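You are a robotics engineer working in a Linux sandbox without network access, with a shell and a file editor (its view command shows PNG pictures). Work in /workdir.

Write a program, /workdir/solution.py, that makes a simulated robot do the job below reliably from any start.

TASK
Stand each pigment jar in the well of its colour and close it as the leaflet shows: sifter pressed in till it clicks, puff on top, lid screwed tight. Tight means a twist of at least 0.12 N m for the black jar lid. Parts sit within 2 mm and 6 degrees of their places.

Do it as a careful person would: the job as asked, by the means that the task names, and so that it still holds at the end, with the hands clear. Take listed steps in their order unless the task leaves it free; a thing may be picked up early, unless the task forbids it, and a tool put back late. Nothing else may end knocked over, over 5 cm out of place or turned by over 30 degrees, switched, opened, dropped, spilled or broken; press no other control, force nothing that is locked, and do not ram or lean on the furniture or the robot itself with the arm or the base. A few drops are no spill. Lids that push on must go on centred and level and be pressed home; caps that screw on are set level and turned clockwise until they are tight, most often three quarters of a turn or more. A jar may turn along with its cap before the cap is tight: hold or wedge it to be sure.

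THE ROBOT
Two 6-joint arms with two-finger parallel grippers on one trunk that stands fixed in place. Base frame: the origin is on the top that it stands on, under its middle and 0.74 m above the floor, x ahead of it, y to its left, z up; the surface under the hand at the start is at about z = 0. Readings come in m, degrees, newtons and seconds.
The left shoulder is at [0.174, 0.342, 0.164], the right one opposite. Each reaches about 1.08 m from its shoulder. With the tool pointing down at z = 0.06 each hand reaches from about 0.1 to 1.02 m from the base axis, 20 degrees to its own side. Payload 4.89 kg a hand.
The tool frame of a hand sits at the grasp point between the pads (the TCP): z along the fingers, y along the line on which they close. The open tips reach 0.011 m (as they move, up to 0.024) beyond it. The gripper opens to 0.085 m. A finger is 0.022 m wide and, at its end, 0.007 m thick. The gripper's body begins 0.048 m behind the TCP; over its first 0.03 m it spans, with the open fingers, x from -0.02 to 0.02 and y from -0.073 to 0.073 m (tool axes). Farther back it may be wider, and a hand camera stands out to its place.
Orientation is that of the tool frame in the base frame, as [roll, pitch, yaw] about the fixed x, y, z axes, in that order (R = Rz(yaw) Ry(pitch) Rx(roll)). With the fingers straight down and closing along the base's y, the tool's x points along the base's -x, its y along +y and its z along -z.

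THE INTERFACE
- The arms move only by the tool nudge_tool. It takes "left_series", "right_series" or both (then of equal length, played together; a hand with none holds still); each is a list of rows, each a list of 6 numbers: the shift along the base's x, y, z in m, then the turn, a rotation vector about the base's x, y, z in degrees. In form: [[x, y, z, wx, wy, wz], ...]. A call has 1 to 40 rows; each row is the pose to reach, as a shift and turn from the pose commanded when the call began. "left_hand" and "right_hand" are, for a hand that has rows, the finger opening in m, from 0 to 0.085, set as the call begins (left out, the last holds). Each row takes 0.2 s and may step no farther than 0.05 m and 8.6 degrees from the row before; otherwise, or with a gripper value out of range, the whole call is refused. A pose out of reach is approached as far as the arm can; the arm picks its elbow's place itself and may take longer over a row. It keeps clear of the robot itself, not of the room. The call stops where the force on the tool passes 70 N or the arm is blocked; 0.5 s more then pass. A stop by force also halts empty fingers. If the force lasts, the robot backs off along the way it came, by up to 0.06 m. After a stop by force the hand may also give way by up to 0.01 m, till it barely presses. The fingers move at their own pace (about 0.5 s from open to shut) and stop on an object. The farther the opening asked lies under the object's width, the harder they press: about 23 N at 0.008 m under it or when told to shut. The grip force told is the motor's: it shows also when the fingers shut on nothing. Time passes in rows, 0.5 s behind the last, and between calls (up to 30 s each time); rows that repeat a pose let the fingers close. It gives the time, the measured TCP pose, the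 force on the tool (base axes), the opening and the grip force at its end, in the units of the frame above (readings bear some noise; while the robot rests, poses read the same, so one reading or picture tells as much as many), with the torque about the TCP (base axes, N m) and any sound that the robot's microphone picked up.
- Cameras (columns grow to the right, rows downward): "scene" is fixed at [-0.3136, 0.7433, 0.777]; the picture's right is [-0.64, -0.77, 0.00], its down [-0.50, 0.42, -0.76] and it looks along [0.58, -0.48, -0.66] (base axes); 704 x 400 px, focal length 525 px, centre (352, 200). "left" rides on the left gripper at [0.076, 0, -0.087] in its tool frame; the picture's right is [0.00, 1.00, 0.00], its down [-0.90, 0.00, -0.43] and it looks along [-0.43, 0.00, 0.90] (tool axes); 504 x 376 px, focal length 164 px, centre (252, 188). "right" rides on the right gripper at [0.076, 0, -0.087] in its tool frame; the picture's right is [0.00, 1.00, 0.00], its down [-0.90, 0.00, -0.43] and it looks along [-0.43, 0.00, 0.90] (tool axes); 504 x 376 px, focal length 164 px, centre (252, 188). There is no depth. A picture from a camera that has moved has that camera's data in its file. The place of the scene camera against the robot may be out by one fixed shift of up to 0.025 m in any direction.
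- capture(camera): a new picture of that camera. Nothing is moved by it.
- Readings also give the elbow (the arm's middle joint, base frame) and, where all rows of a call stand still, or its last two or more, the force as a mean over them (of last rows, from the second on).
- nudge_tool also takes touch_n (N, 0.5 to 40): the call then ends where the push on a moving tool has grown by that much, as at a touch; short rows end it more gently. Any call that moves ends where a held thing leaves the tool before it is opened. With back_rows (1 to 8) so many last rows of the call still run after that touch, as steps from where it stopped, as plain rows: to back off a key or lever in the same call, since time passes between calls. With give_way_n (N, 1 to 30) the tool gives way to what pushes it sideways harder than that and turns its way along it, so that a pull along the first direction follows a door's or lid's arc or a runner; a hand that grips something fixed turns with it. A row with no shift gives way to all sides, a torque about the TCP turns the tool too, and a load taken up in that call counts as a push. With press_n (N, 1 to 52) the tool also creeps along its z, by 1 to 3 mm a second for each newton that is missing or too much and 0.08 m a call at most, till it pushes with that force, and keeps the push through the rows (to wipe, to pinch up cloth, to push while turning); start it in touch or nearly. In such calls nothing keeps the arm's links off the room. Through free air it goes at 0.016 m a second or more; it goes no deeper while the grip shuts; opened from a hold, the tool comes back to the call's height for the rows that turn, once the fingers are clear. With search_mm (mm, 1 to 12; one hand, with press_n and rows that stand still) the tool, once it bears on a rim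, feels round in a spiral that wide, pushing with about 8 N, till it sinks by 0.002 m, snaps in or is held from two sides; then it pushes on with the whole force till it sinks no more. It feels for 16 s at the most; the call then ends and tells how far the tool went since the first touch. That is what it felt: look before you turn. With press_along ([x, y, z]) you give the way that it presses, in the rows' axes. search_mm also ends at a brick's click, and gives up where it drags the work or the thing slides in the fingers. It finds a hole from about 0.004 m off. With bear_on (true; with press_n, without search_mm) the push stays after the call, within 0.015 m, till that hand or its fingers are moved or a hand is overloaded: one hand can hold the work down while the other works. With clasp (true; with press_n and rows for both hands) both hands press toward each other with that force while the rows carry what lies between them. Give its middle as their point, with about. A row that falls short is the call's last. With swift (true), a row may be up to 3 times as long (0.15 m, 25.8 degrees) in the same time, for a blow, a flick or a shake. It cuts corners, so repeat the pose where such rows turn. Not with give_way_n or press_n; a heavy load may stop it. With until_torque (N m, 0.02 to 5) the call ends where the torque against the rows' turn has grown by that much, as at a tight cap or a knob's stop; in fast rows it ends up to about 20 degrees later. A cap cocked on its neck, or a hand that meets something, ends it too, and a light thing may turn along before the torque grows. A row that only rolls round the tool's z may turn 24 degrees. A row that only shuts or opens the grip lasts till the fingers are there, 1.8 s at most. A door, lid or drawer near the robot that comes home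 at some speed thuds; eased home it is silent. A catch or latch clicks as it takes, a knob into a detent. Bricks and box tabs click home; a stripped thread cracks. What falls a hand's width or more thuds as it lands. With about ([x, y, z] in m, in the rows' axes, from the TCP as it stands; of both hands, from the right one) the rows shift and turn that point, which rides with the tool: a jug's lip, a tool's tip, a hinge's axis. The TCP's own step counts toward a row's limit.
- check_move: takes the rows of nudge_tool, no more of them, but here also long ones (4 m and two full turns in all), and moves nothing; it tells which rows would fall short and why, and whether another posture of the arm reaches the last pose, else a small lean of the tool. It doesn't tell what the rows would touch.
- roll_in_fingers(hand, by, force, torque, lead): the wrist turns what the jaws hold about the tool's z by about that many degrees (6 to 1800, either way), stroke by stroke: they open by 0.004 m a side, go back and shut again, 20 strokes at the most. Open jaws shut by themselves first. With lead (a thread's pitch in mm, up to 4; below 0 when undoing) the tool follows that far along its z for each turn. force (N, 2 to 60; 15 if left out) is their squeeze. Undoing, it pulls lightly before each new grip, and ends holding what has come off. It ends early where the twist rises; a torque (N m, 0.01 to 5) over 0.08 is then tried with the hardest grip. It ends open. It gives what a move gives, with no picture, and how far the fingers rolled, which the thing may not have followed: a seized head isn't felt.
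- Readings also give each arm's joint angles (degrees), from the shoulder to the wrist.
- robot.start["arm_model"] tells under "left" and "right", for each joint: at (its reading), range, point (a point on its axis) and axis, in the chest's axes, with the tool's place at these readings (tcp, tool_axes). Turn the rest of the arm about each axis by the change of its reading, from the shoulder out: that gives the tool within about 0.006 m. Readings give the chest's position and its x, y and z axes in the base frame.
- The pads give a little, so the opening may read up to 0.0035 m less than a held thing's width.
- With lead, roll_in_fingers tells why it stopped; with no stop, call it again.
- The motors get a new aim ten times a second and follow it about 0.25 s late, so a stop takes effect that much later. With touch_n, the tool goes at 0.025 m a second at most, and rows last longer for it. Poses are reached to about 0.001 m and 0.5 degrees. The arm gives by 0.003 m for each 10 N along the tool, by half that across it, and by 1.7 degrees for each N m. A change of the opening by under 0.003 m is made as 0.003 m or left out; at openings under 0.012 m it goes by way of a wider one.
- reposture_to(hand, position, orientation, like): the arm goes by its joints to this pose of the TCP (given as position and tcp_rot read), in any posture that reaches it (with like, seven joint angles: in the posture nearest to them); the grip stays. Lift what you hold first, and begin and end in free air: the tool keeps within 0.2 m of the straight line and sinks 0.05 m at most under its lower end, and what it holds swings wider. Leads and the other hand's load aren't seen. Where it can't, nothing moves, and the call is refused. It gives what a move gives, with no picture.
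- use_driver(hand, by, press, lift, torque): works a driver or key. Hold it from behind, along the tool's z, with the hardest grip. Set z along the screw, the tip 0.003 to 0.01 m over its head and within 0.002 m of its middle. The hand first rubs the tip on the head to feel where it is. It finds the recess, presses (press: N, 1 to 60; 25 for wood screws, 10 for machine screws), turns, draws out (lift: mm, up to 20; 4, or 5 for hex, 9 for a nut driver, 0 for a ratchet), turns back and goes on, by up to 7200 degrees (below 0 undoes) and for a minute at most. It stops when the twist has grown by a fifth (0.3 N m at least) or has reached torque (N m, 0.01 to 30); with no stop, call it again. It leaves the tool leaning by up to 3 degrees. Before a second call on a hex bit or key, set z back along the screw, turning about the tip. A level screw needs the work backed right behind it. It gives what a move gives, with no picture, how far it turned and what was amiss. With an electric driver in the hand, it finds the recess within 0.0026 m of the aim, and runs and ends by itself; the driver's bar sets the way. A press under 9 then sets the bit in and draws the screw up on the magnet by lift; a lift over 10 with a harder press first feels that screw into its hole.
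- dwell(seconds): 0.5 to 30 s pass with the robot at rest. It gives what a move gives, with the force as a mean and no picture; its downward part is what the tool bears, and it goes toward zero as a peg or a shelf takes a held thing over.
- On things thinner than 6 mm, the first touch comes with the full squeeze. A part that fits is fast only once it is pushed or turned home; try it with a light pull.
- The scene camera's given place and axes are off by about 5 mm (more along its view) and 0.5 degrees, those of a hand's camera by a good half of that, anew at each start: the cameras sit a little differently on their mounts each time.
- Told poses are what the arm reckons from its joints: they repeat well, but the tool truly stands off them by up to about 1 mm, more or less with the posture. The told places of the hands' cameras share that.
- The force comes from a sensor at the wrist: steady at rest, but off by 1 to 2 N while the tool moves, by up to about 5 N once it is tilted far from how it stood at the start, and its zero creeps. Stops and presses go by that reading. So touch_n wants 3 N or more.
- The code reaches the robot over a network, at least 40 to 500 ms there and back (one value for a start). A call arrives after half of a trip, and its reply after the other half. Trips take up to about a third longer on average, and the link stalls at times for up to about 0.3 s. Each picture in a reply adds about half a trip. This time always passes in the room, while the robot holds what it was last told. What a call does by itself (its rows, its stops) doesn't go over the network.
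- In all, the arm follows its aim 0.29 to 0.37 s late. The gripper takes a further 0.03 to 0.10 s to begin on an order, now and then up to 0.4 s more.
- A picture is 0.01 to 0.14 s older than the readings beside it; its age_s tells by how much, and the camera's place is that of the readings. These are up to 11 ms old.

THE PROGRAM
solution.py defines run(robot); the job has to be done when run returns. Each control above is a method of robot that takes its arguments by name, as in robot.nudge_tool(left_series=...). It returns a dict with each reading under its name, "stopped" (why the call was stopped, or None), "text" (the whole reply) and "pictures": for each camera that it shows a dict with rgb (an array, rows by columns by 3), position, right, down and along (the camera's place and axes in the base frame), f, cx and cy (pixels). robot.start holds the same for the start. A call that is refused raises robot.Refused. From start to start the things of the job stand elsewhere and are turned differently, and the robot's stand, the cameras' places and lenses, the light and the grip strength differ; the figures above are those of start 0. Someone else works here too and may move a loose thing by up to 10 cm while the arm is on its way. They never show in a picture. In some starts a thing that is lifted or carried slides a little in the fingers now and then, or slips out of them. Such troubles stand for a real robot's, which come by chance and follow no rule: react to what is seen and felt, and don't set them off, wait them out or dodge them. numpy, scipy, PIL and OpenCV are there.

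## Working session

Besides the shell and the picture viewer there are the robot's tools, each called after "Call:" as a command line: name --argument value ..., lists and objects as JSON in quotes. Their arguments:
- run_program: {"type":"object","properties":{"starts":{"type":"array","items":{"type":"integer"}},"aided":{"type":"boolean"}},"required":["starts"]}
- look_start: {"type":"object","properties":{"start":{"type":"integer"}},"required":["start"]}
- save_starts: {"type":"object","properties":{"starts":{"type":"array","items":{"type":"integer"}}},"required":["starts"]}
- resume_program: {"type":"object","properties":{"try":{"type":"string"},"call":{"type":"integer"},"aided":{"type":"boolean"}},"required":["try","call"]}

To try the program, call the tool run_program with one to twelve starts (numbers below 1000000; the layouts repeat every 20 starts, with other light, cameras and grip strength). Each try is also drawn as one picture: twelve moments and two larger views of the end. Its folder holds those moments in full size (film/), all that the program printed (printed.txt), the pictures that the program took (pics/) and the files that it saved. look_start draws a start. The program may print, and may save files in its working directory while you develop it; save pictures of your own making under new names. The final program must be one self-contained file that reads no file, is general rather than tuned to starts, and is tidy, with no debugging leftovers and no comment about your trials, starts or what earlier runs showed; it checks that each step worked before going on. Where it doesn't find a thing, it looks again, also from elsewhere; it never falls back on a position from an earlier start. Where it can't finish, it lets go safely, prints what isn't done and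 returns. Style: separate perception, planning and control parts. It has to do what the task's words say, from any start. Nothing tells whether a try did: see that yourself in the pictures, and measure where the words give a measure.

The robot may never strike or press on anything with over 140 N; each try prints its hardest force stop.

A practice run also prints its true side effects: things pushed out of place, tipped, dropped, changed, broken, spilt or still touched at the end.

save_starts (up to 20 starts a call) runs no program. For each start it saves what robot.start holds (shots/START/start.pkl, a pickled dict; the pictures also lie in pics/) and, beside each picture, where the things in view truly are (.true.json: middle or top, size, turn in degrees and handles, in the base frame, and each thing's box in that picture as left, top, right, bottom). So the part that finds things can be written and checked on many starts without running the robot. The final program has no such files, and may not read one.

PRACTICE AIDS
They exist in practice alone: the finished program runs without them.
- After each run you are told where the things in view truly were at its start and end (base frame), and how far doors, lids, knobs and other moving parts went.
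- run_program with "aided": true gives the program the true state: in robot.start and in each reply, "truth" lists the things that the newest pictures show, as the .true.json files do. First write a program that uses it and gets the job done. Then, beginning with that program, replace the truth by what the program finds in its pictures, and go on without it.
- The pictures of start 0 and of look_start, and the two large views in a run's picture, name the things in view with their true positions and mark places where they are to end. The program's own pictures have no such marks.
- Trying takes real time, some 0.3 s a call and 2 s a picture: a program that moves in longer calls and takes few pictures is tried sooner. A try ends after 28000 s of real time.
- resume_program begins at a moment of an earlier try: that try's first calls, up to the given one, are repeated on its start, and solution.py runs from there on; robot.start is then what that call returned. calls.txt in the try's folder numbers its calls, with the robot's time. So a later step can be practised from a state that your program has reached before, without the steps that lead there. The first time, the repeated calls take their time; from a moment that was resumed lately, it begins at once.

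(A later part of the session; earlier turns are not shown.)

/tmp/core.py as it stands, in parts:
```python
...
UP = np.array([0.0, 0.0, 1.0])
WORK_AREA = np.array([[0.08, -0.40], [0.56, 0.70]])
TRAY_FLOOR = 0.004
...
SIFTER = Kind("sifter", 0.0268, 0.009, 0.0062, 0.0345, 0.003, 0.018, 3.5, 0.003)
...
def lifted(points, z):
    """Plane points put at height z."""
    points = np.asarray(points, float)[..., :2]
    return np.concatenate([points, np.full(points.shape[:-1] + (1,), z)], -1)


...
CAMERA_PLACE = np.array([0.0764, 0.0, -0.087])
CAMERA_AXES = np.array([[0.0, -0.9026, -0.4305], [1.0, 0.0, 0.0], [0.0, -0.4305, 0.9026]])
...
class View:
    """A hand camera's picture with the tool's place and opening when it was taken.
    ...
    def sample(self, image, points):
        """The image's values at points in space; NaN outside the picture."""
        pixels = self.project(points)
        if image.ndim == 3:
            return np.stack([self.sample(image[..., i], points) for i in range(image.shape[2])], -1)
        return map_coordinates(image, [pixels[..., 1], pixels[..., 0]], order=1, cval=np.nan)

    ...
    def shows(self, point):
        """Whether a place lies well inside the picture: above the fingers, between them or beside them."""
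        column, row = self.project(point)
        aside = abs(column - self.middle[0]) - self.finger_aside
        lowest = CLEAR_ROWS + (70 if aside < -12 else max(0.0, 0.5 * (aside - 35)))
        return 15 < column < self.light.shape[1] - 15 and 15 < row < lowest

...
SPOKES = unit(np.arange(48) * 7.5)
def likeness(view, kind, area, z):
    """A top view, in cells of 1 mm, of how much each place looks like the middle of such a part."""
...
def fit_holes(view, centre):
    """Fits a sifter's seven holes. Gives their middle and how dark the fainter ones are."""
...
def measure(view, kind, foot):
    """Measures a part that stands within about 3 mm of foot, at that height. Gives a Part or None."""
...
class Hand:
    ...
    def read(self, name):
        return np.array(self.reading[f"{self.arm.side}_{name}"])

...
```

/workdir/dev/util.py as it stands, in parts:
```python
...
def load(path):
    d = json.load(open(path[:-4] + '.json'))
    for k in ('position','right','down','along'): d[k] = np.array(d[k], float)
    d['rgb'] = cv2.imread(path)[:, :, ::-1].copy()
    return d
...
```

View /workdir/runs/021_start202/film.png

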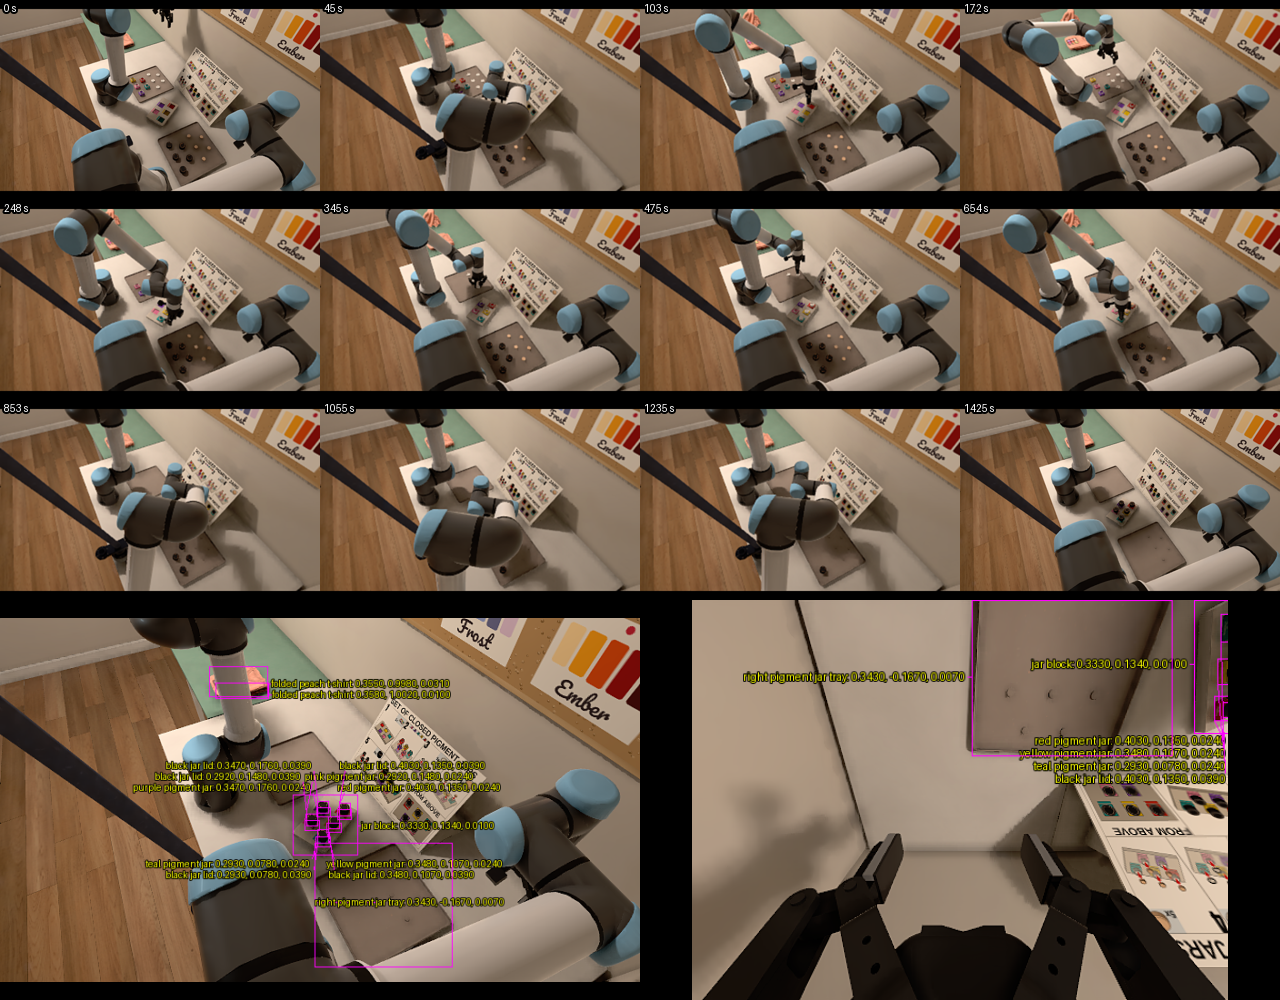

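```bash
cd /workdir; ls runs/021_start200/pics | head -6; cat > dev/fin.py <<'E'
import glob,sys,re,numpy as np
from PIL import Image,ImageDraw
runs=sorted(glob.glob(sys.argv[1])); tiles=[]; ends=[]
for r in runs:
    L=[l.split() for l in open(r+'/calls.txt')]
    names=[l[3] for l in L]
    caps=[i+1 for i,n in enumerate(names) if n=='capture']
    gaps=np.diff(caps)
    print(r[-3:],'calls',len(L),'captures',len(caps),'checks',names.count('check_move'),'other',set(names)-{'capture','check_move','nudge_tool'},'long gaps',[int(g) for g in gaps if g>20], [l for l in L if len(l)>4][:3])
    p=sorted(glob.glob(r+'/pics/*.png'),key=lambda s:int(re.findall(r'(\d+)_',s.split('/')[-1])[0]))[-1]
    im=Image.open(p).convert('RGB').crop((132,10,372,220)).resize((384,336),Image.LANCZOS); ImageDraw.Draw(im).text((4,4),r[-3:],fill='yellow'); tiles.append(im)
    im=Image.open(sorted(glob.glob(r+'/film/*.png'))[-1]).convert('RGB'); im=im.resize((640,int(640*im.height/im.width))); ImageDraw.Draw(im).text((4,4),r[-3:],fill='yellow'); ends.append(im)
for ts,name,c in ((tiles,'/tmp/m.png',4),(ends,'/tmp/e.png',3)):
    w,h=ts[0].size; M=Image.new('RGB',(c*w,-(-len(ts)//c)*h))
    for i,t in enumerate(ts): M.paste(t,(i%c*w,i//c*h))
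    M.save(name)
E
python dev/fin.py 'runs/021_*'; python dev/fin.py 'runs/020_*' ; for r in runs/020_*; do tail -1 $r/printed.txt; done; python dev/fin.py 'runs/021_*' >/dev/null
```

```text
000_left.json
000_left.png
000_right.json
000_right.png
000_scene.json
000_scene.png
200 calls 736 captures 113 checks 122 other set() long gaps [42, 42, 34, 40, 43] []
201 calls 763 captures 118 checks 126 other set() long gaps [41, 42, 42, 42, 43] []
202 calls 791 captures 116 checks 160 other set() long gaps [35, 41, 41, 42, 43, 38] []
203 calls 750 captures 115 checks 123 other set() long gaps [41, 42, 42, 39, 44] []
204 calls 748 captures 115 checks 123 other set() long gaps [41, 44, 41, 40, 41] []
205 calls 747 captures 114 checks 123 other set() long gaps [41, 40, 44, 42, 40] []
206 calls 755 captures 115 checks 133 other set() long gaps [43, 40, 40, 41, 41] []
207 calls 747 captures 115 checks 123 other set() long gaps [40, 42, 43, 40, 42] []
208 calls 779 captures 125 checks 134 other set() long gaps [37, 41, 42, 43, 41] []
209 calls 749 captures 115 checks 123 other set() long gaps [43, 43, 42, 39, 41] []
118 calls 720 captures 115 checks 126 other set() long gaps [36, 35, 35, 34, 35] []
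119 calls 725 captures 117 checks 125 other set() long gaps [34, 36, 33, 34, 34] []
121 calls 717 captures 116 checks 124 other set() long gaps [35, 34, 34, 34, 36] []
123 calls 715 captures 115 checks 123 other set() long gaps [32, 34, 35, 36, 37] []
125 calls 794 captures 130 checks 141 other set() long gaps [35, 35, 33, 33, 34] []
128 calls 712 captures 115 checks 123 other set() long gaps [33, 31, 38, 32, 36] []
calls 720 pics 115 robot s 1434 cpu 55 setbacks 0
calls 725 pics 117 robot s 1344 cpu 58 setbacks 1
calls 717 pics 116 robot s 1323 cpu 63 setbacks 0
calls 715 pics 115 robot s 1311 cpu 66 setbacks 0
calls 794 pics 130 robot s 1708 cpu 74 setbacks 4
calls 712 pics 115 robot s 1220 cpu 60 setbacks 0
```

View /tmp/m.png

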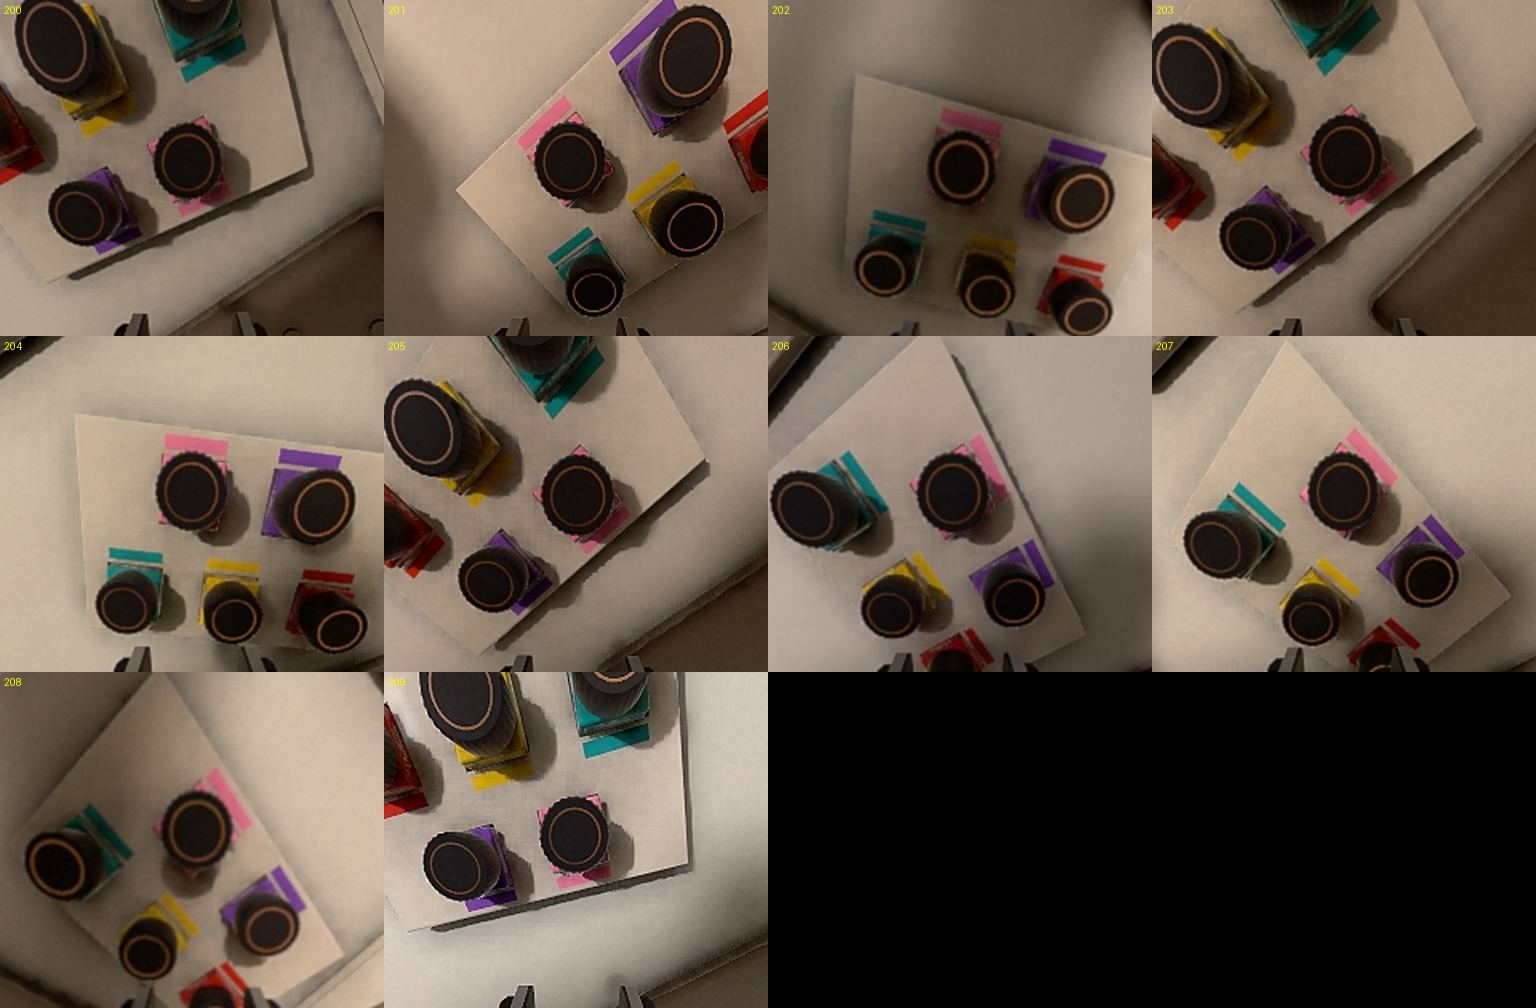

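View /tmp/e.png

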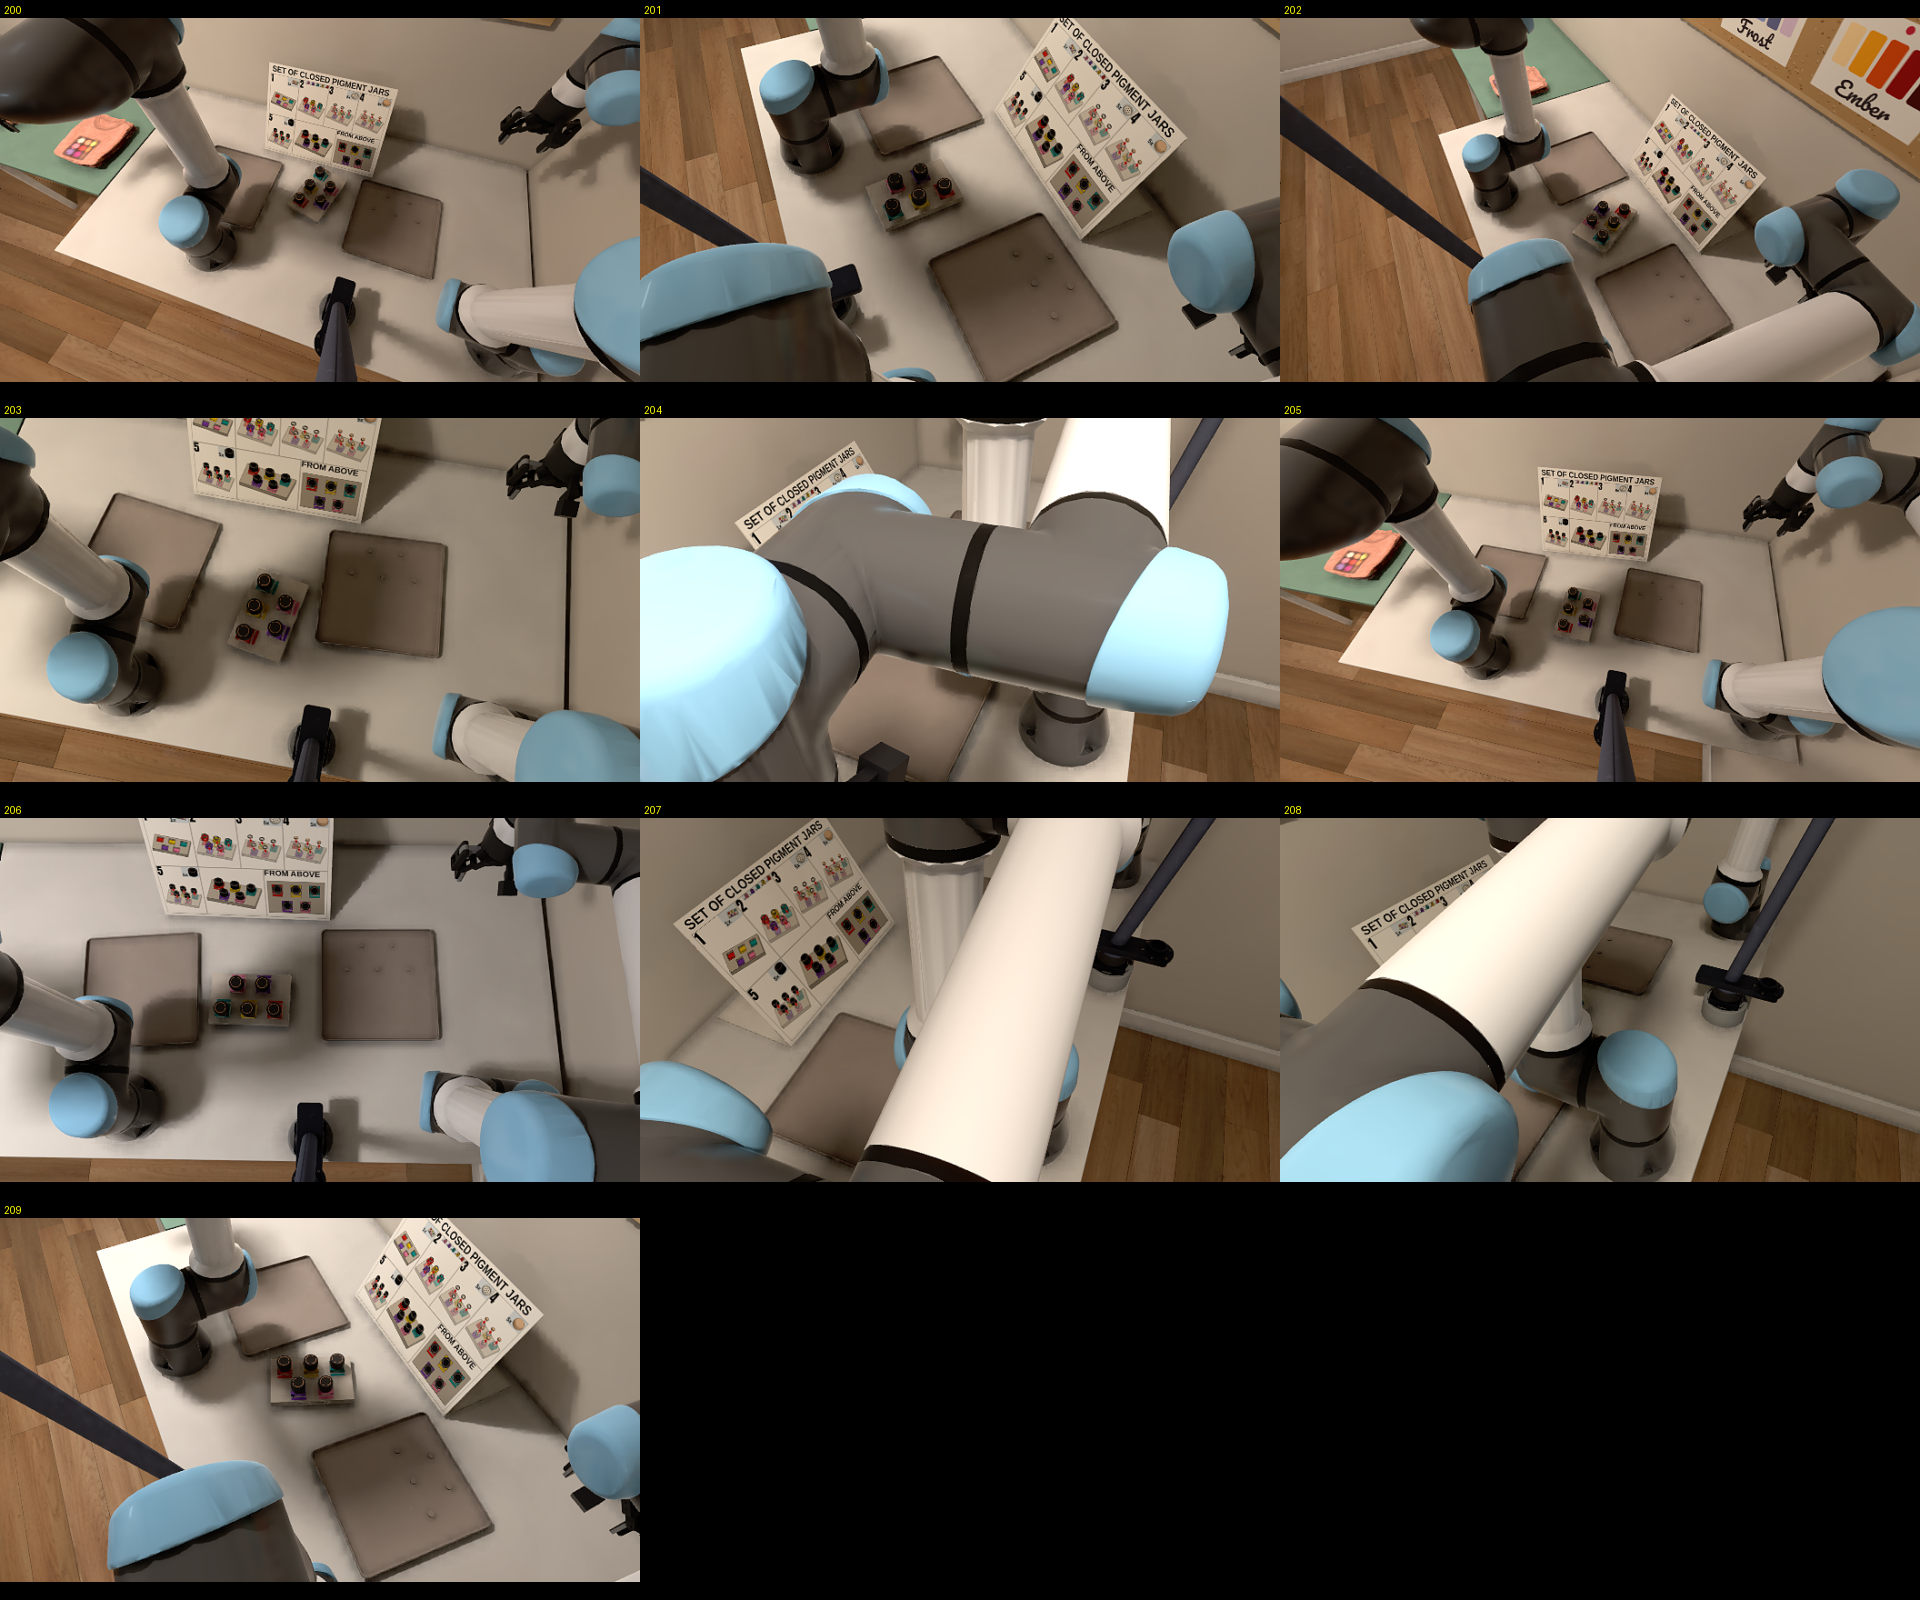

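```bash
cd /workdir; cat runs/021_start208/pics/0*_right.json | head -30; cat > dev/caps.py <<'E'
import glob,sys,re,json,numpy as np
r=sys.argv[1]
L=[l.split() for l in open(r+'/calls.txt')]
caps=[(int(l[0]),float(l[1])) for l in L if l[3]=='capture']
P=sorted([p for p in glob.glob(r+'/pics/*.json') if not p.split('/')[-1].startswith('000')],key=lambda s:int(s.split('/')[-1].split('_')[0]))
out=[]
for (n,t),p in zip(caps,P):
    j=json.load(open(p)); out.append('%s c%d %s'%(p.split('/')[-1][:5],n,' '.join('%.2f'%v for v in j['position'])))
for i in range(0,len(out),4): print(' | '.join(out[i:i+4]))
E
python dev/caps.py runs/021_start208; echo; python dev/caps.py runs/021_start201
```

```text
{"position": [0.4724, -0.3579, 0.4151], "right": [-0.0, 1.0, -0.0002], "down": [0.9033, 0.0, 0.429], "along": [0.429, -0.0001, -0.9033], "f": 163.6, "cx": 252.0, "cy": 188.0, "age_s": 0.038}{"position": [0.3014, 0.1607, 0.263], "right": [0.0023, 1.0, 0.002], "down": [0.9365, -0.0028, 0.3506], "along": [0.3506, 0.0011, -0.9365], "f": 163.6, "cx": 252.0, "cy": 188.0, "age_s": 0.055}{"position": [0.4151, 0.1292, 0.2168], "right": [-0.8311, -0.556, -0.003], "down": [-0.5037, 0.7506, 0.4276], "along": [-0.2355, 0.3569, -0.904], "f": 163.6, "cx": 252.0, "cy": 188.0, "age_s": 0.054}{"position": [0.4155, 0.1284, 0.1663], "right": [-0.8314, -0.5557, -0.0006], "down": [-0.5008, 0.7487, 0.4345], "along": [-0.2409, 0.3615, -0.9007], "f": 163.6, "cx": 252.0, "cy": 188.0, "age_s": 0.042}{"position": [0.322, 0.1722, 0.167], "right": [-0.7524, 0.6587, 0.0004], "down": [0.5941, 0.6785, 0.432], "along": [0.2842, 0.3252, -0.9019], "f": 163.6, "cx": 252.0, "cy": 188.0, "age_s": 0.056}{"position": [0.3669, 0.1321, 0.2182], "right": [-0.752, 0.6591, -0.001], "down": [0.6559, 0.7486, 0.0967], "along": [0.0644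, 0.0722, -0.9953], "f": 163.6, "cx": 252.0, "cy": 188.0, "age_s": 0.033}{"position": [0.4116, 0.0926, 0.1672], "right": [-0.7521, 0.659, 0.0006], "down": [0.5945, 0.678, 0.4322], "along": [0.2845, 0.3254, -0.9018], "f": 163.6, "cx": 252.0, "cy": 188.0, "age_s": 0.05}{"position": [0.3572, 0.1795, 0.167], "right": [0.437, 0.8994, 0.0025], "down": [0.8107, -0.3951, 0.432], "along": [0.3895, -0.1867, -0.9018], "f": 163.6, "cx": 252.0, "cy": 188.0, "age_s": 0.04}{"position": [0.3571, 0.1794, 0.2168], "right": [0.4371, 0.8994, 0.002], "down": [0.811, -0.3951, 0.4317], "along": [0.3891, -0.187, -0.902], "f": 163.6, "cx": 252.0, "cy": 188.0, "age_s": 0.048}{"position": [0.3237, -0.1291, 0.2572], "right": [0.0003, 1.0, -0.0023], "down": [0.9026, 0.0007, 0.4305], "along": [0.4305, -0.0022, -0.9026], "f": 163.6, "cx": 252.0, "cy": 188.0, "age_s": 0.024}011_r c8 0.30 0.16 0.26 | 015_r c11 0.42 0.13 0.22 | 018_r c14 0.42 0.13 0.17 | 022_r c17 0.32 0.17 0.17
025_r c20 0.37 0.13 0.22 | 029_r c23 0.41 0.09 0.17 | 032_r c26 0.36 0.18 0.17 | 036_r c29 0.36 0.18 0.22
039_r c31 0.32 -0.13 0.26 | 046_l c36 0.31 0.19 0.26 | 050_l c39 0.37 0.13 0.22 | 054_l c42 0.37 0.13 0.17
058_l c45 0.38 0.23 0.17 | 061_l c48 0.36 0.17 0.22 | 065_l c51 0.34 0.12 0.17 | 068_l c54 0.40 0.20 0.17
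072_l c57 0.40 0.20 0.22 | 075_l c59 0.32 0.46 0.26 | 080_l c63 0.32 0.49 0.17 | 083_l c65 0.32 0.42 0.15
091_l c72 0.42 0.12 0.17 | 099_l c79 0.42 0.12 0.17 | 105_l c84 0.26 0.53 0.19 | 107_l c86 0.26 0.47 0.17
115_l c93 0.39 0.13 0.19 | 124_l c100 0.39 0.13 0.18 | 129_l c105 0.32 0.42 0.18 | 131_l c107 0.24 0.42 0.15
139_l c114 0.32 0.14 0.18 | 147_l c121 0.32 0.14 0.17 | 152_l c125 0.33 0.43 0.26 | 156_l c129 0.28 0.38 0.19
159_l c131 0.21 0.38 0.17 | 166_l c138 0.43 0.18 0.19 | 174_l c145 0.43 0.18 0.19 | 180_l c150 0.28 0.46 0.19
182_l c152 0.21 0.46 0.17 | 190_l c159 0.37 0.20 0.19 | 197_l c166 0.37 0.20 0.19 | 202_l c170 0.39 0.38 0.17
204_l c172 0.31 0.36 0.15 | 211_l c179 0.42 0.12 0.17 | 219_l c186 0.42 0.12 0.17 | 223_l c190 0.42 0.13 0.17
231_l c197 0.32 0.46 0.26 | 235_l c201 0.38 0.12 0.18 | 241_l c206 0.33 0.49 0.26 | 245_l c210 0.45 0.42 0.18
247_l c212 0.41 0.35 0.15 | 255_l c219 0.38 0.13 0.18 | 262_l c226 0.38 0.13 0.18 | 267_l c230 0.39 0.13 0.18
274_l c237 0.33 0.43 0.26 | 278_l c240 0.31 0.13 0.26 | 281_l c243 0.27 0.08 0.24 | 284_l c246 0.35 0.19 0.23
288_l c250 0.39 0.53 0.18 | 291_l c252 0.33 0.48 0.15 | 298_l c259 0.33 0.14 0.18 | 306_l c266 0.33 0.14 0.18
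310_l c270 0.33 0.14 0.18 | 318_l c278 0.39 0.45 0.18 | 320_l c280 0.32 0.42 0.15 | 328_l c287 0.43 0.18 0.18
335_l c294 0.43 0.18 0.18 | 339_l c298 0.43 0.18 0.18 | 347_l c305 0.32 0.46 0.26 | 350_l c308 0.30 0.16 0.26
354_l c312 0.45 0.50 0.18 | 356_l c314 0.38 0.45 0.15 | 364_l c321 0.37 0.20 0.18 | 371_l c328 0.37 0.20 0.18
375_l c332 0.37 0.20 0.18 | 384_l c340 0.38 -0.03 0.18 | 386_l c342 0.32 0.02 0.15 | 393_l c349 0.42 0.12 0.18
401_l c356 0.42 0.12 0.18 | 406_l c361 0.44 -0.07 0.18 | 408_l c363 0.38 -0.01 0.15 | 415_l c370 0.39 0.13 0.18
422_l c377 0.39 0.13 0.19 | 427_l c381 0.38 -0.11 0.19 | 429_l c383 0.32 -0.05 0.15 | 436_l c390 0.33 0.14 0.18
443_l c397 0.33 0.14 0.19 | 448_l c401 0.44 -0.14 0.18 | 450_l c403 0.39 -0.09 0.15 | 457_l c410 0.43 0.18 0.18
464_l c417 0.43 0.18 0.19 | 468_l c421 0.38 -0.18 0.18 | 470_l c423 0.33 -0.13 0.15 | 478_l c430 0.37 0.20 0.18
485_l c437 0.37 0.20 0.19 | 490_l c442 0.31 -0.07 0.19 | 492_l c444 0.25 -0.02 0.15 | 500_l c451 0.45 0.12 0.19
507_l c458 0.45 0.12 0.19 | 511_l c462 0.45 0.12 0.19 | 550_l c499 0.45 0.12 0.19 | 555_l c504 0.25 -0.11 0.19
557_l c506 0.21 -0.04 0.15 | 564_l c513 0.39 0.13 0.19 | 572_l c520 0.39 0.13 0.19 | 576_l c524 0.39 0.13 0.19
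618_l c565 0.39 0.13 0.19 | 623_l c570 0.31 -0.15 0.19 | 626_l c572 0.27 -0.08 0.15 | 633_l c579 0.33 0.14 0.19
640_l c586 0.33 0.14 0.18 | 644_l c590 0.33 0.14 0.18 | 687_l c632 0.33 0.14 0.19 | 693_l c637 0.25 -0.19 0.19
695_l c639 0.21 -0.12 0.15 | 702_l c646 0.43 0.18 0.19 | 709_l c653 0.43 0.18 0.18 | 713_l c657 0.43 0.18 0.19
758_l c700 0.43 0.18 0.19 | 765_r c707 0.33 -0.10 0.26 | 768_r c710 0.31 0.19 0.26 | 772_r c714 0.25 -0.04 0.19
774_r c716 0.19 -0.09 0.15 | 781_r c723 0.37 0.20 0.19 | 789_r c730 0.37 0.20 0.19 | 793_r c734 0.37 0.20 0.19
835_r c775 0.37 0.20 0.19

011_r c8 0.30 0.16 0.26 | 015_r c11 0.28 0.16 0.22 | 018_r c14 0.28 0.16 0.17 | 022_r c17 0.18 0.19 0.17
025_r c20 0.23 0.16 0.22 | 028_r c23 0.28 0.13 0.17 | 032_r c26 0.21 0.20 0.17 | 036_r c29 0.21 0.20 0.22
039_r c31 0.32 -0.13 0.26 | 046_l c36 0.31 0.19 0.26 | 050_l c39 0.22 0.16 0.22 | 053_l c42 0.22 0.16 0.17
057_l c45 0.23 0.26 0.17 | 060_l c48 0.21 0.21 0.22 | 063_l c51 0.18 0.15 0.17 | 067_l c54 0.25 0.23 0.17
071_l c57 0.25 0.23 0.22 | 074_l c59 0.32 0.46 0.26 | 079_l c63 0.31 0.51 0.17 | 081_l c65 0.31 0.43 0.15
090_l c72 0.31 0.17 0.17 | 098_l c79 0.31 0.17 0.17 | 104_l c84 0.24 0.54 0.19 | 106_l c86 0.19 0.54 0.17
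114_l c93 0.25 0.16 0.19 | 122_l c100 0.24 0.16 0.18 | 128_l c105 0.31 0.44 0.18 | 130_l c107 0.24 0.43 0.15
138_l c114 0.18 0.16 0.18 | 146_l c121 0.18 0.16 0.17 | 150_l c125 0.33 0.43 0.26 | 155_l c129 0.28 0.40 0.19
157_l c131 0.20 0.39 0.17 | 165_l c138 0.27 0.23 0.19 | 173_l c145 0.27 0.23 0.19 | 177_l c149 0.32 0.46 0.26
181_l c153 0.27 0.47 0.19 | 184_l c155 0.20 0.47 0.17 | 191_l c162 0.21 0.22 0.19 | 199_l c169 0.21 0.22 0.19
203_l c173 0.38 0.40 0.17 | 205_l c175 0.32 0.36 0.15 | 213_l c182 0.31 0.17 0.17 | 221_l c189 0.31 0.17 0.17
225_l c193 0.31 0.17 0.17 | 233_l c201 0.42 0.51 0.18 | 236_l c203 0.37 0.44 0.15 | 243_l c210 0.25 0.16 0.18
251_l c217 0.25 0.16 0.18 | 255_l c221 0.24 0.16 0.18 | 264_l c229 0.38 0.48 0.18 | 266_l c231 0.31 0.44 0.15
273_l c238 0.18 0.16 0.18 | 281_l c245 0.18 0.16 0.18 | 285_l c249 0.18 0.16 0.18 | 293_l c257 0.44 0.52 0.18
296_l c259 0.37 0.48 0.15 | 303_l c266 0.27 0.23 0.18 | 311_l c273 0.27 0.23 0.18 | 315_l c277 0.27 0.23 0.18
323_l c285 0.37 0.55 0.18 | 325_l c287 0.32 0.50 0.15 | 331_l c292 0.33 0.49 0.26 | 335_l c296 0.28 0.56 0.18
337_l c298 0.24 0.49 0.15 | 344_l c305 0.21 0.22 0.18 | 352_l c312 0.21 0.22 0.18 | 356_l c316 0.21 0.22 0.18
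364_l c324 0.39 -0.03 0.18 | 366_l c326 0.34 0.02 0.15 | 374_l c333 0.31 0.17 0.18 | 381_l c340 0.31 0.17 0.18
386_l c345 0.39 -0.11 0.18 | 389_l c347 0.35 -0.04 0.15 | 396_l c354 0.24 0.16 0.19 | 404_l c362 0.25 0.16 0.19
408_l c366 0.38 -0.14 0.18 | 411_l c368 0.38 -0.07 0.15 | 418_l c375 0.18 0.16 0.18 | 426_l c383 0.18 0.16 0.18
430_l c387 0.38 -0.11 0.18 | 433_l c389 0.39 -0.18 0.15 | 440_l c396 0.27 0.22 0.18 | 447_l c403 0.27 0.23 0.19
451_l c407 0.40 -0.18 0.18 | 453_l c409 0.34 -0.13 0.15 | 461_l c416 0.21 0.22 0.18 | 468_l c423 0.21 0.22 0.19
473_l c428 0.26 -0.04 0.19 | 475_l c430 0.21 0.02 0.15 | 483_l c437 0.31 0.17 0.19 | 490_l c444 0.31 0.17 0.19
494_l c448 0.31 0.17 0.19 | 537_l c489 0.31 0.17 0.18 | 542_l c494 0.32 -0.07 0.19 | 544_l c496 0.27 -0.02 0.15
552_l c503 0.24 0.16 0.19 | 559_l c510 0.25 0.16 0.19 | 563_l c514 0.25 0.16 0.19 | 607_l c556 0.25 0.16 0.19
612_l c561 0.26 -0.11 0.19 | 614_l c563 0.23 -0.05 0.15 | 621_l c570 0.18 0.16 0.19 | 628_l c577 0.18 0.16 0.19
632_l c581 0.18 0.16 0.19 | 676_l c623 0.18 0.16 0.19 | 681_l c628 0.33 -0.15 0.19 | 683_l c630 0.29 -0.08 0.15
690_l c637 0.27 0.23 0.19 | 698_l c644 0.27 0.22 0.19 | 702_l c648 0.27 0.22 0.19 | 745_l c690 0.27 0.23 0.19
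750_l c695 0.27 -0.19 0.19 | 752_l c697 0.23 -0.12 0.15 | 759_l c704 0.21 0.22 0.19 | 767_l c711 0.21 0.22 0.19
771_l c715 0.21 0.22 0.19 | 815_l c758 0.21 0.22 0.19
```

```bash
cd /workdir; cat > dev/show.py <<'E'
import sys,glob
from PIL import Image,ImageDraw
ts=[]
for a in sys.argv[1:]:
    r,n=a.split(':'); p=glob.glob('runs/*%s/pics/%03d_*.png'%(r,int(n)))[0]
    im=Image.open(p).convert('RGB').crop((0,0,504,280)); ImageDraw.Draw(im).text((4,4),a,fill='yellow'); ts.append(im)
c=3;w,h=ts[0].size; M=Image.new('RGB',(c*w,-(-len(ts)//c)*h))
for i,t in enumerate(ts): M.paste(t,(i%c*w,i//c*h))
M.save('/tmp/m.png')
E
python dev/show.py 021_start208:{75,231,235,241,274,284} 021_start201:{323,325,331} 021_start208:{758,765,768}; python dev/caps.py runs/021_start202 | head -22
```

```text
011_r c8 0.30 0.16 0.26 | 015_r c11 0.36 0.10 0.22 | 018_r c14 0.36 0.11 0.17 | 022_r c17 0.27 0.14 0.17
025_r c20 0.31 0.11 0.22 | 029_r c23 0.36 0.07 0.17 | 032_r c26 0.30 0.15 0.17 | 036_r c29 0.30 0.15 0.22
039_r c31 0.32 -0.13 0.26 | 046_l c36 0.31 0.19 0.26 | 050_l c39 0.30 0.11 0.22 | 053_l c42 0.30 0.11 0.17
057_l c45 0.32 0.21 0.17 | 060_l c48 0.29 0.15 0.22 | 064_l c51 0.27 0.10 0.17 | 067_l c54 0.34 0.17 0.17
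071_l c57 0.34 0.17 0.22 | 074_l c59 0.32 0.46 0.26 | 078_l c63 0.33 0.45 0.17 | 081_l c65 0.26 0.45 0.15
089_l c72 0.40 0.14 0.17 | 098_l c79 0.40 0.14 0.17 | 103_l c83 0.33 0.43 0.26 | 107_l c87 0.27 0.48 0.19
110_l c89 0.21 0.48 0.17 | 118_l c96 0.35 0.11 0.19 | 127_l c104 0.35 0.11 0.18 | 132_l c109 0.34 0.37 0.18
135_l c111 0.26 0.37 0.15 | 143_l c118 0.29 0.08 0.18 | 151_l c125 0.29 0.08 0.17 | 155_l c129 0.32 0.46 0.26
160_l c133 0.27 0.33 0.18 | 162_l c135 0.21 0.33 0.16 | 170_l c142 0.35 0.18 0.18 | 177_l c149 0.35 0.18 0.18
183_l c154 0.27 0.41 0.19 | 185_l c156 0.21 0.41 0.17 | 193_l c163 0.29 0.15 0.19 | 201_l c170 0.29 0.15 0.18
205_l c174 0.40 0.34 0.17 | 207_l c176 0.38 0.26 0.15 | 215_l c183 0.38 0.14 0.17 | 222_l c190 0.38 0.14 0.17
227_l c194 0.38 0.15 0.17 | 235_l c202 0.40 0.41 0.18 | 238_l c204 0.38 0.34 0.15 | 245_l c211 0.35 0.11 0.18
253_l c218 0.35 0.11 0.18 | 257_l c222 0.35 0.11 0.18 | 266_l c230 0.39 0.31 0.18 | 268_l c232 0.39 0.38 0.15
275_l c239 0.29 0.08 0.18 | 283_l c246 0.29 0.08 0.18 | 287_l c250 0.29 0.08 0.18 | 295_l c258 0.38 0.42 0.18
298_l c260 0.40 0.49 0.15 | 305_l c267 0.35 0.18 0.18 | 313_l c274 0.35 0.18 0.18 | 317_l c278 0.35 0.18 0.18
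325_l c286 0.40 0.49 0.18 | 327_l c288 0.33 0.45 0.15 | 335_l c295 0.29 0.15 0.18 | 342_l c302 0.29 0.15 0.18
346_l c306 0.29 0.15 0.18 | 355_l c314 0.38 -0.09 0.17 | 357_l c316 0.33 -0.04 0.15 | 364_l c323 0.38 0.14 0.18
372_l c330 0.38 0.14 0.18 | 377_l c335 0.42 -0.20 0.19 | 379_l c337 0.37 -0.13 0.15 | 386_l c344 0.35 0.11 0.18
394_l c351 0.35 0.11 0.19 | 398_l c355 0.38 -0.17 0.18 | 400_l c357 0.33 -0.11 0.15 | 407_l c364 0.29 0.08 0.18
415_l c371 0.29 0.08 0.19 | 430_l c386 0.51 -0.17 0.18 | 466_r c421 0.44 -0.21 0.18 | 468_r c423 0.39 -0.15 0.15
475_r c430 0.35 0.18 0.18 | 483_r c437 0.35 0.18 0.19 | 487_r c441 0.38 -0.24 0.18 | 489_r c443 0.31 -0.26 0.15
496_r c450 0.29 0.15 0.18 | 504_r c457 0.29 0.15 0.19 | 509_r c462 0.25 -0.09 0.19 | 511_r c464 0.20 -0.14 0.15
```

View /tmp/m.png

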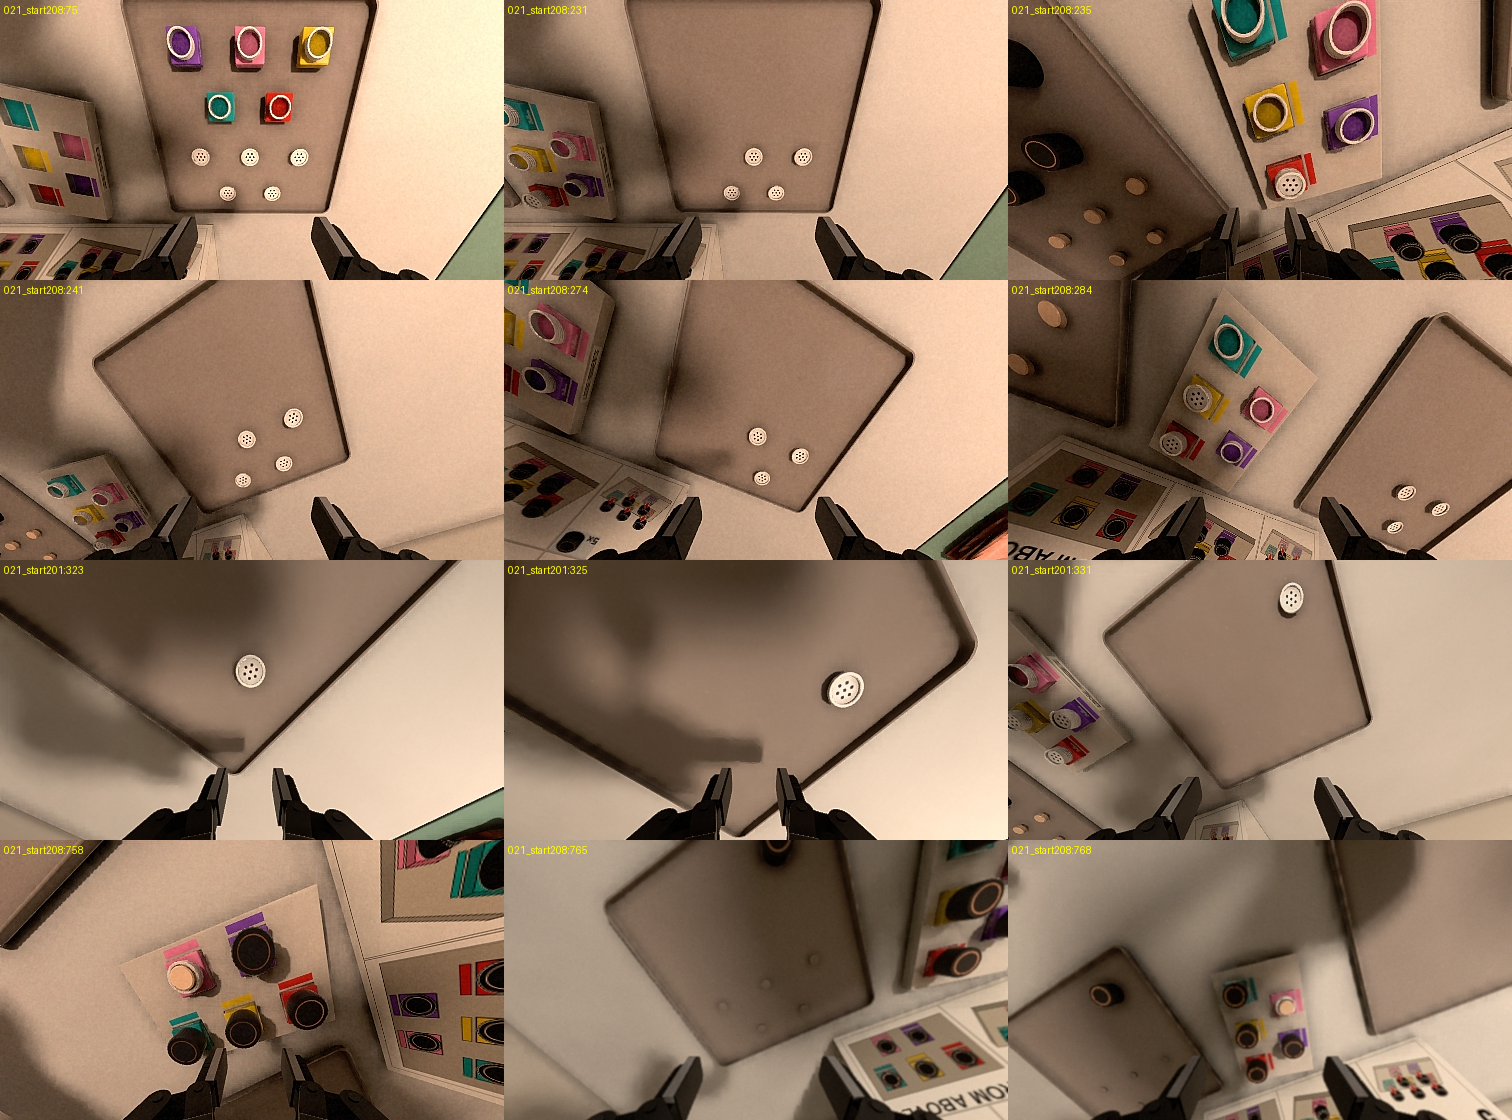

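```bash
cd /workdir; cat > dev/raw.py <<'E'
import glob,json,sys,numpy as np
from PIL import Image
exec(open('/tmp/core.py').read())
np.set_printoptions(suppress=True,precision=3,linewidth=200)
def raw(run,n,opening=0.085):
    p=glob.glob('/workdir/runs/*%s/pics/%03d_*.png'%(run,n))[0]; j=json.load(open(p[:-3]+'json'))
    j['rgb']=np.array(Image.open(p).convert('RGB'))
    told=np.stack([j['right'],j['down'],j['along']],1); tool=Rotation.from_matrix(told@CAMERA_AXES.T).as_matrix()
    return View(j,np.array(j['position'])-tool@CAMERA_PLACE,opening,np.zeros(6))
E
cat > /tmp/t.py <<'E'
exec(open('/workdir/dev/raw.py').read())
for n in (75,152,231,241,274,278,281,284,347,350):
    v=raw('021_start208',n); kind=SIFTER; area=WORK_AREA+np.array([[-0.02],[0.02]])
    score=likeness(v,kind,area,TRAY_FLOOR+kind.mark)
    peaks=np.argwhere((score>=cv2.dilate(score,np.ones((17,17))))&(score>0.05))
    print(n)
    for foot,s in zip(lifted(area[0]+peaks*0.001,TRAY_FLOOR),score[tuple(peaks.T)]):
        if not v.shows(foot+UP*kind.mark) or foot[1]<0.3 or foot[0]>0.47 or foot[0]<0.35: continue
        mark,d=fit_holes(v,foot+UP*kind.mark)
        middle=mark+np.r_[SPOKES[::3]*0.003,SPOKES[1::3]*0.006]
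        print('  ',foot[:2],'like %.2f'%s,'holes %.3f'%d,'lwv',np.array([np.median(v.sample(i,middle)) for i in (v.light,v.warm,v.vivid)]),bool(measure(v,kind,foot)))
    # gate at true places
    for t in ([0.388,0.529],[0.387,0.454],[0.386,0.379],[0.449,0.491],[0.449,0.416]):
        m=lifted(t,0.0102); 
        if v.shows(m):
            middle=m+np.r_[SPOKES[::3]*0.003,SPOKES[1::3]*0.001]
            print('      true',t,'vivid %.2f warm %.2f'%(np.mean(v.sample(v.vivid,middle)),np.median(v.sample(v.warm,middle))),np.median(v.sample(v.rgb,middle),0))
E
python /tmp/t.py
```

```text
75
   [0.388 0.457] like 0.56 holes 0.676 lwv [5.591 0.    0.011] True
   [0.388 0.535] like 0.22 holes 0.694 lwv [5.598 0.    0.008] True
   [0.45  0.495] like 0.50 holes 0.588 lwv [5.576 0.    0.013] True
      true [0.388, 0.529] vivid 0.12 warm 0.00 [262.742 260.783 264.565]
      true [0.387, 0.454] vivid 0.17 warm 0.00 [253.286 253.693 251.427]
      true [0.386, 0.379] vivid 0.20 warm 0.03 [224.042 213.787 222.328]
      true [0.449, 0.491] vivid 0.09 warm 0.02 [256.307 257.696 254.76 ]
      true [0.449, 0.416] vivid 0.19 warm 0.05 [233.113 227.675 234.5  ]
152
   [0.387 0.382] like 0.62 holes 0.764 lwv [ 5.222 -0.067  0.063] True
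   [0.387 0.457] like 0.51 holes 0.717 lwv [5.435 0.001 0.036] True
   [0.449 0.419] like 0.32 holes 0.570 lwv [ 4.854 -0.007  0.044] True
      true [0.388, 0.529] vivid 0.19 warm 0.00 [229.716 223.585 230.152]
      true [0.387, 0.454] vivid 0.15 warm 0.01 [218.733 214.474 220.657]
      true [0.386, 0.379] vivid 0.16 warm -0.06 [176.441 183.609 191.414]
      true [0.449, 0.491] vivid 0.19 warm 0.08 [231.256 219.396 227.673]
      true [0.449, 0.416] vivid 0.12 warm 0.02 [124.418 123.271 124.019]
231
      true [0.388, 0.529] vivid 0.15 warm 0.09 [242.518 230.916 240.284]
      true [0.387, 0.454] vivid 0.14 warm 0.02 [244.928 234.286 244.032]
      true [0.386, 0.379] vivid 0.09 warm 0.12 [106.543  99.677  94.6  ]
      true [0.449, 0.491] vivid 0.15 warm 0.01 [221.227 210.911 217.681]
      true [0.449, 0.416] vivid 0.20 warm 0.02 [187.11  187.745 195.602]
241
   [0.451 0.417] like 0.61 holes 0.339 lwv [5.374 0.03  0.05 ] True
   [0.451 0.493] like 0.50 holes 0.650 lwv [5.471 0.001 0.034] True
      true [0.388, 0.529] vivid 0.19 warm 0.02 [237.525 234.601 234.176]
      true [0.387, 0.454] vivid 0.18 warm 0.02 [227.314 218.663 225.892]
      true [0.386, 0.379] vivid 0.09 warm 0.13 [108.959 101.627  95.592]
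      true [0.449, 0.491] vivid 0.15 warm 0.05 [245.991 238.485 244.598]
      true [0.449, 0.416] vivid 0.11 warm 0.02 [217.993 213.015 217.226]
274
   [0.468 0.43 ] like 0.06 holes 0.008 lwv [4.606 0.12  0.085] False
      true [0.388, 0.529] vivid 0.20 warm 0.08 [256.57  247.067 257.564]
      true [0.387, 0.454] vivid 0.17 warm 0.01 [232.982 227.463 238.471]
      true [0.386, 0.379] vivid 0.08 warm 0.10 [106.372  99.276  95.465]
      true [0.449, 0.491] vivid 0.16 warm 0.04 [220.336 205.907 215.237]
      true [0.449, 0.416] vivid 0.10 warm 0.14 [88.028 81.329 76.388]
278
281
284
   [0.387 0.54 ] like 0.43 holes 0.276 lwv [ 5.376 -0.007  0.057] True
      true [0.388, 0.529] vivid 0.13 warm -0.00 [220.692 218.463 227.672]
      true [0.387, 0.454] vivid 0.15 warm 0.01 [207.789 202.348 209.806]
      true [0.386, 0.379] vivid 0.04 warm 0.05 [128.923 124.498 122.516]
347
      true [0.388, 0.529] vivid 0.06 warm 0.08 [137.795 130.302 126.797]
      true [0.387, 0.454] vivid 0.07 warm 0.10 [129.817 121.95  117.541]
      true [0.386, 0.379] vivid 0.10 warm 0.14 [105.614  97.795  92.403]
      true [0.449, 0.491] vivid 0.19 warm 0.04 [246.05  234.551 245.185]
      true [0.449, 0.416] vivid 0.08 warm 0.11 [116.102 110.348 104.712]
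350
   [0.453 0.501] like 0.21 holes 0.360 lwv [5.408 0.    0.045] True
      true [0.388, 0.529] vivid 0.06 warm 0.08 [147.278 141.424 136.415]
      true [0.387, 0.454] vivid 0.06 warm 0.09 [143.871 135.69  132.247]
      true [0.386, 0.379] vivid 0.05 warm 0.07 [138.07  131.402 129.183]
      true [0.449, 0.491] vivid 0.08 warm 0.02 [220.212 216.261 220.626]
      true [0.449, 0.416] vivid 0.06 warm 0.08 [138.367 132.294 127.247]
```

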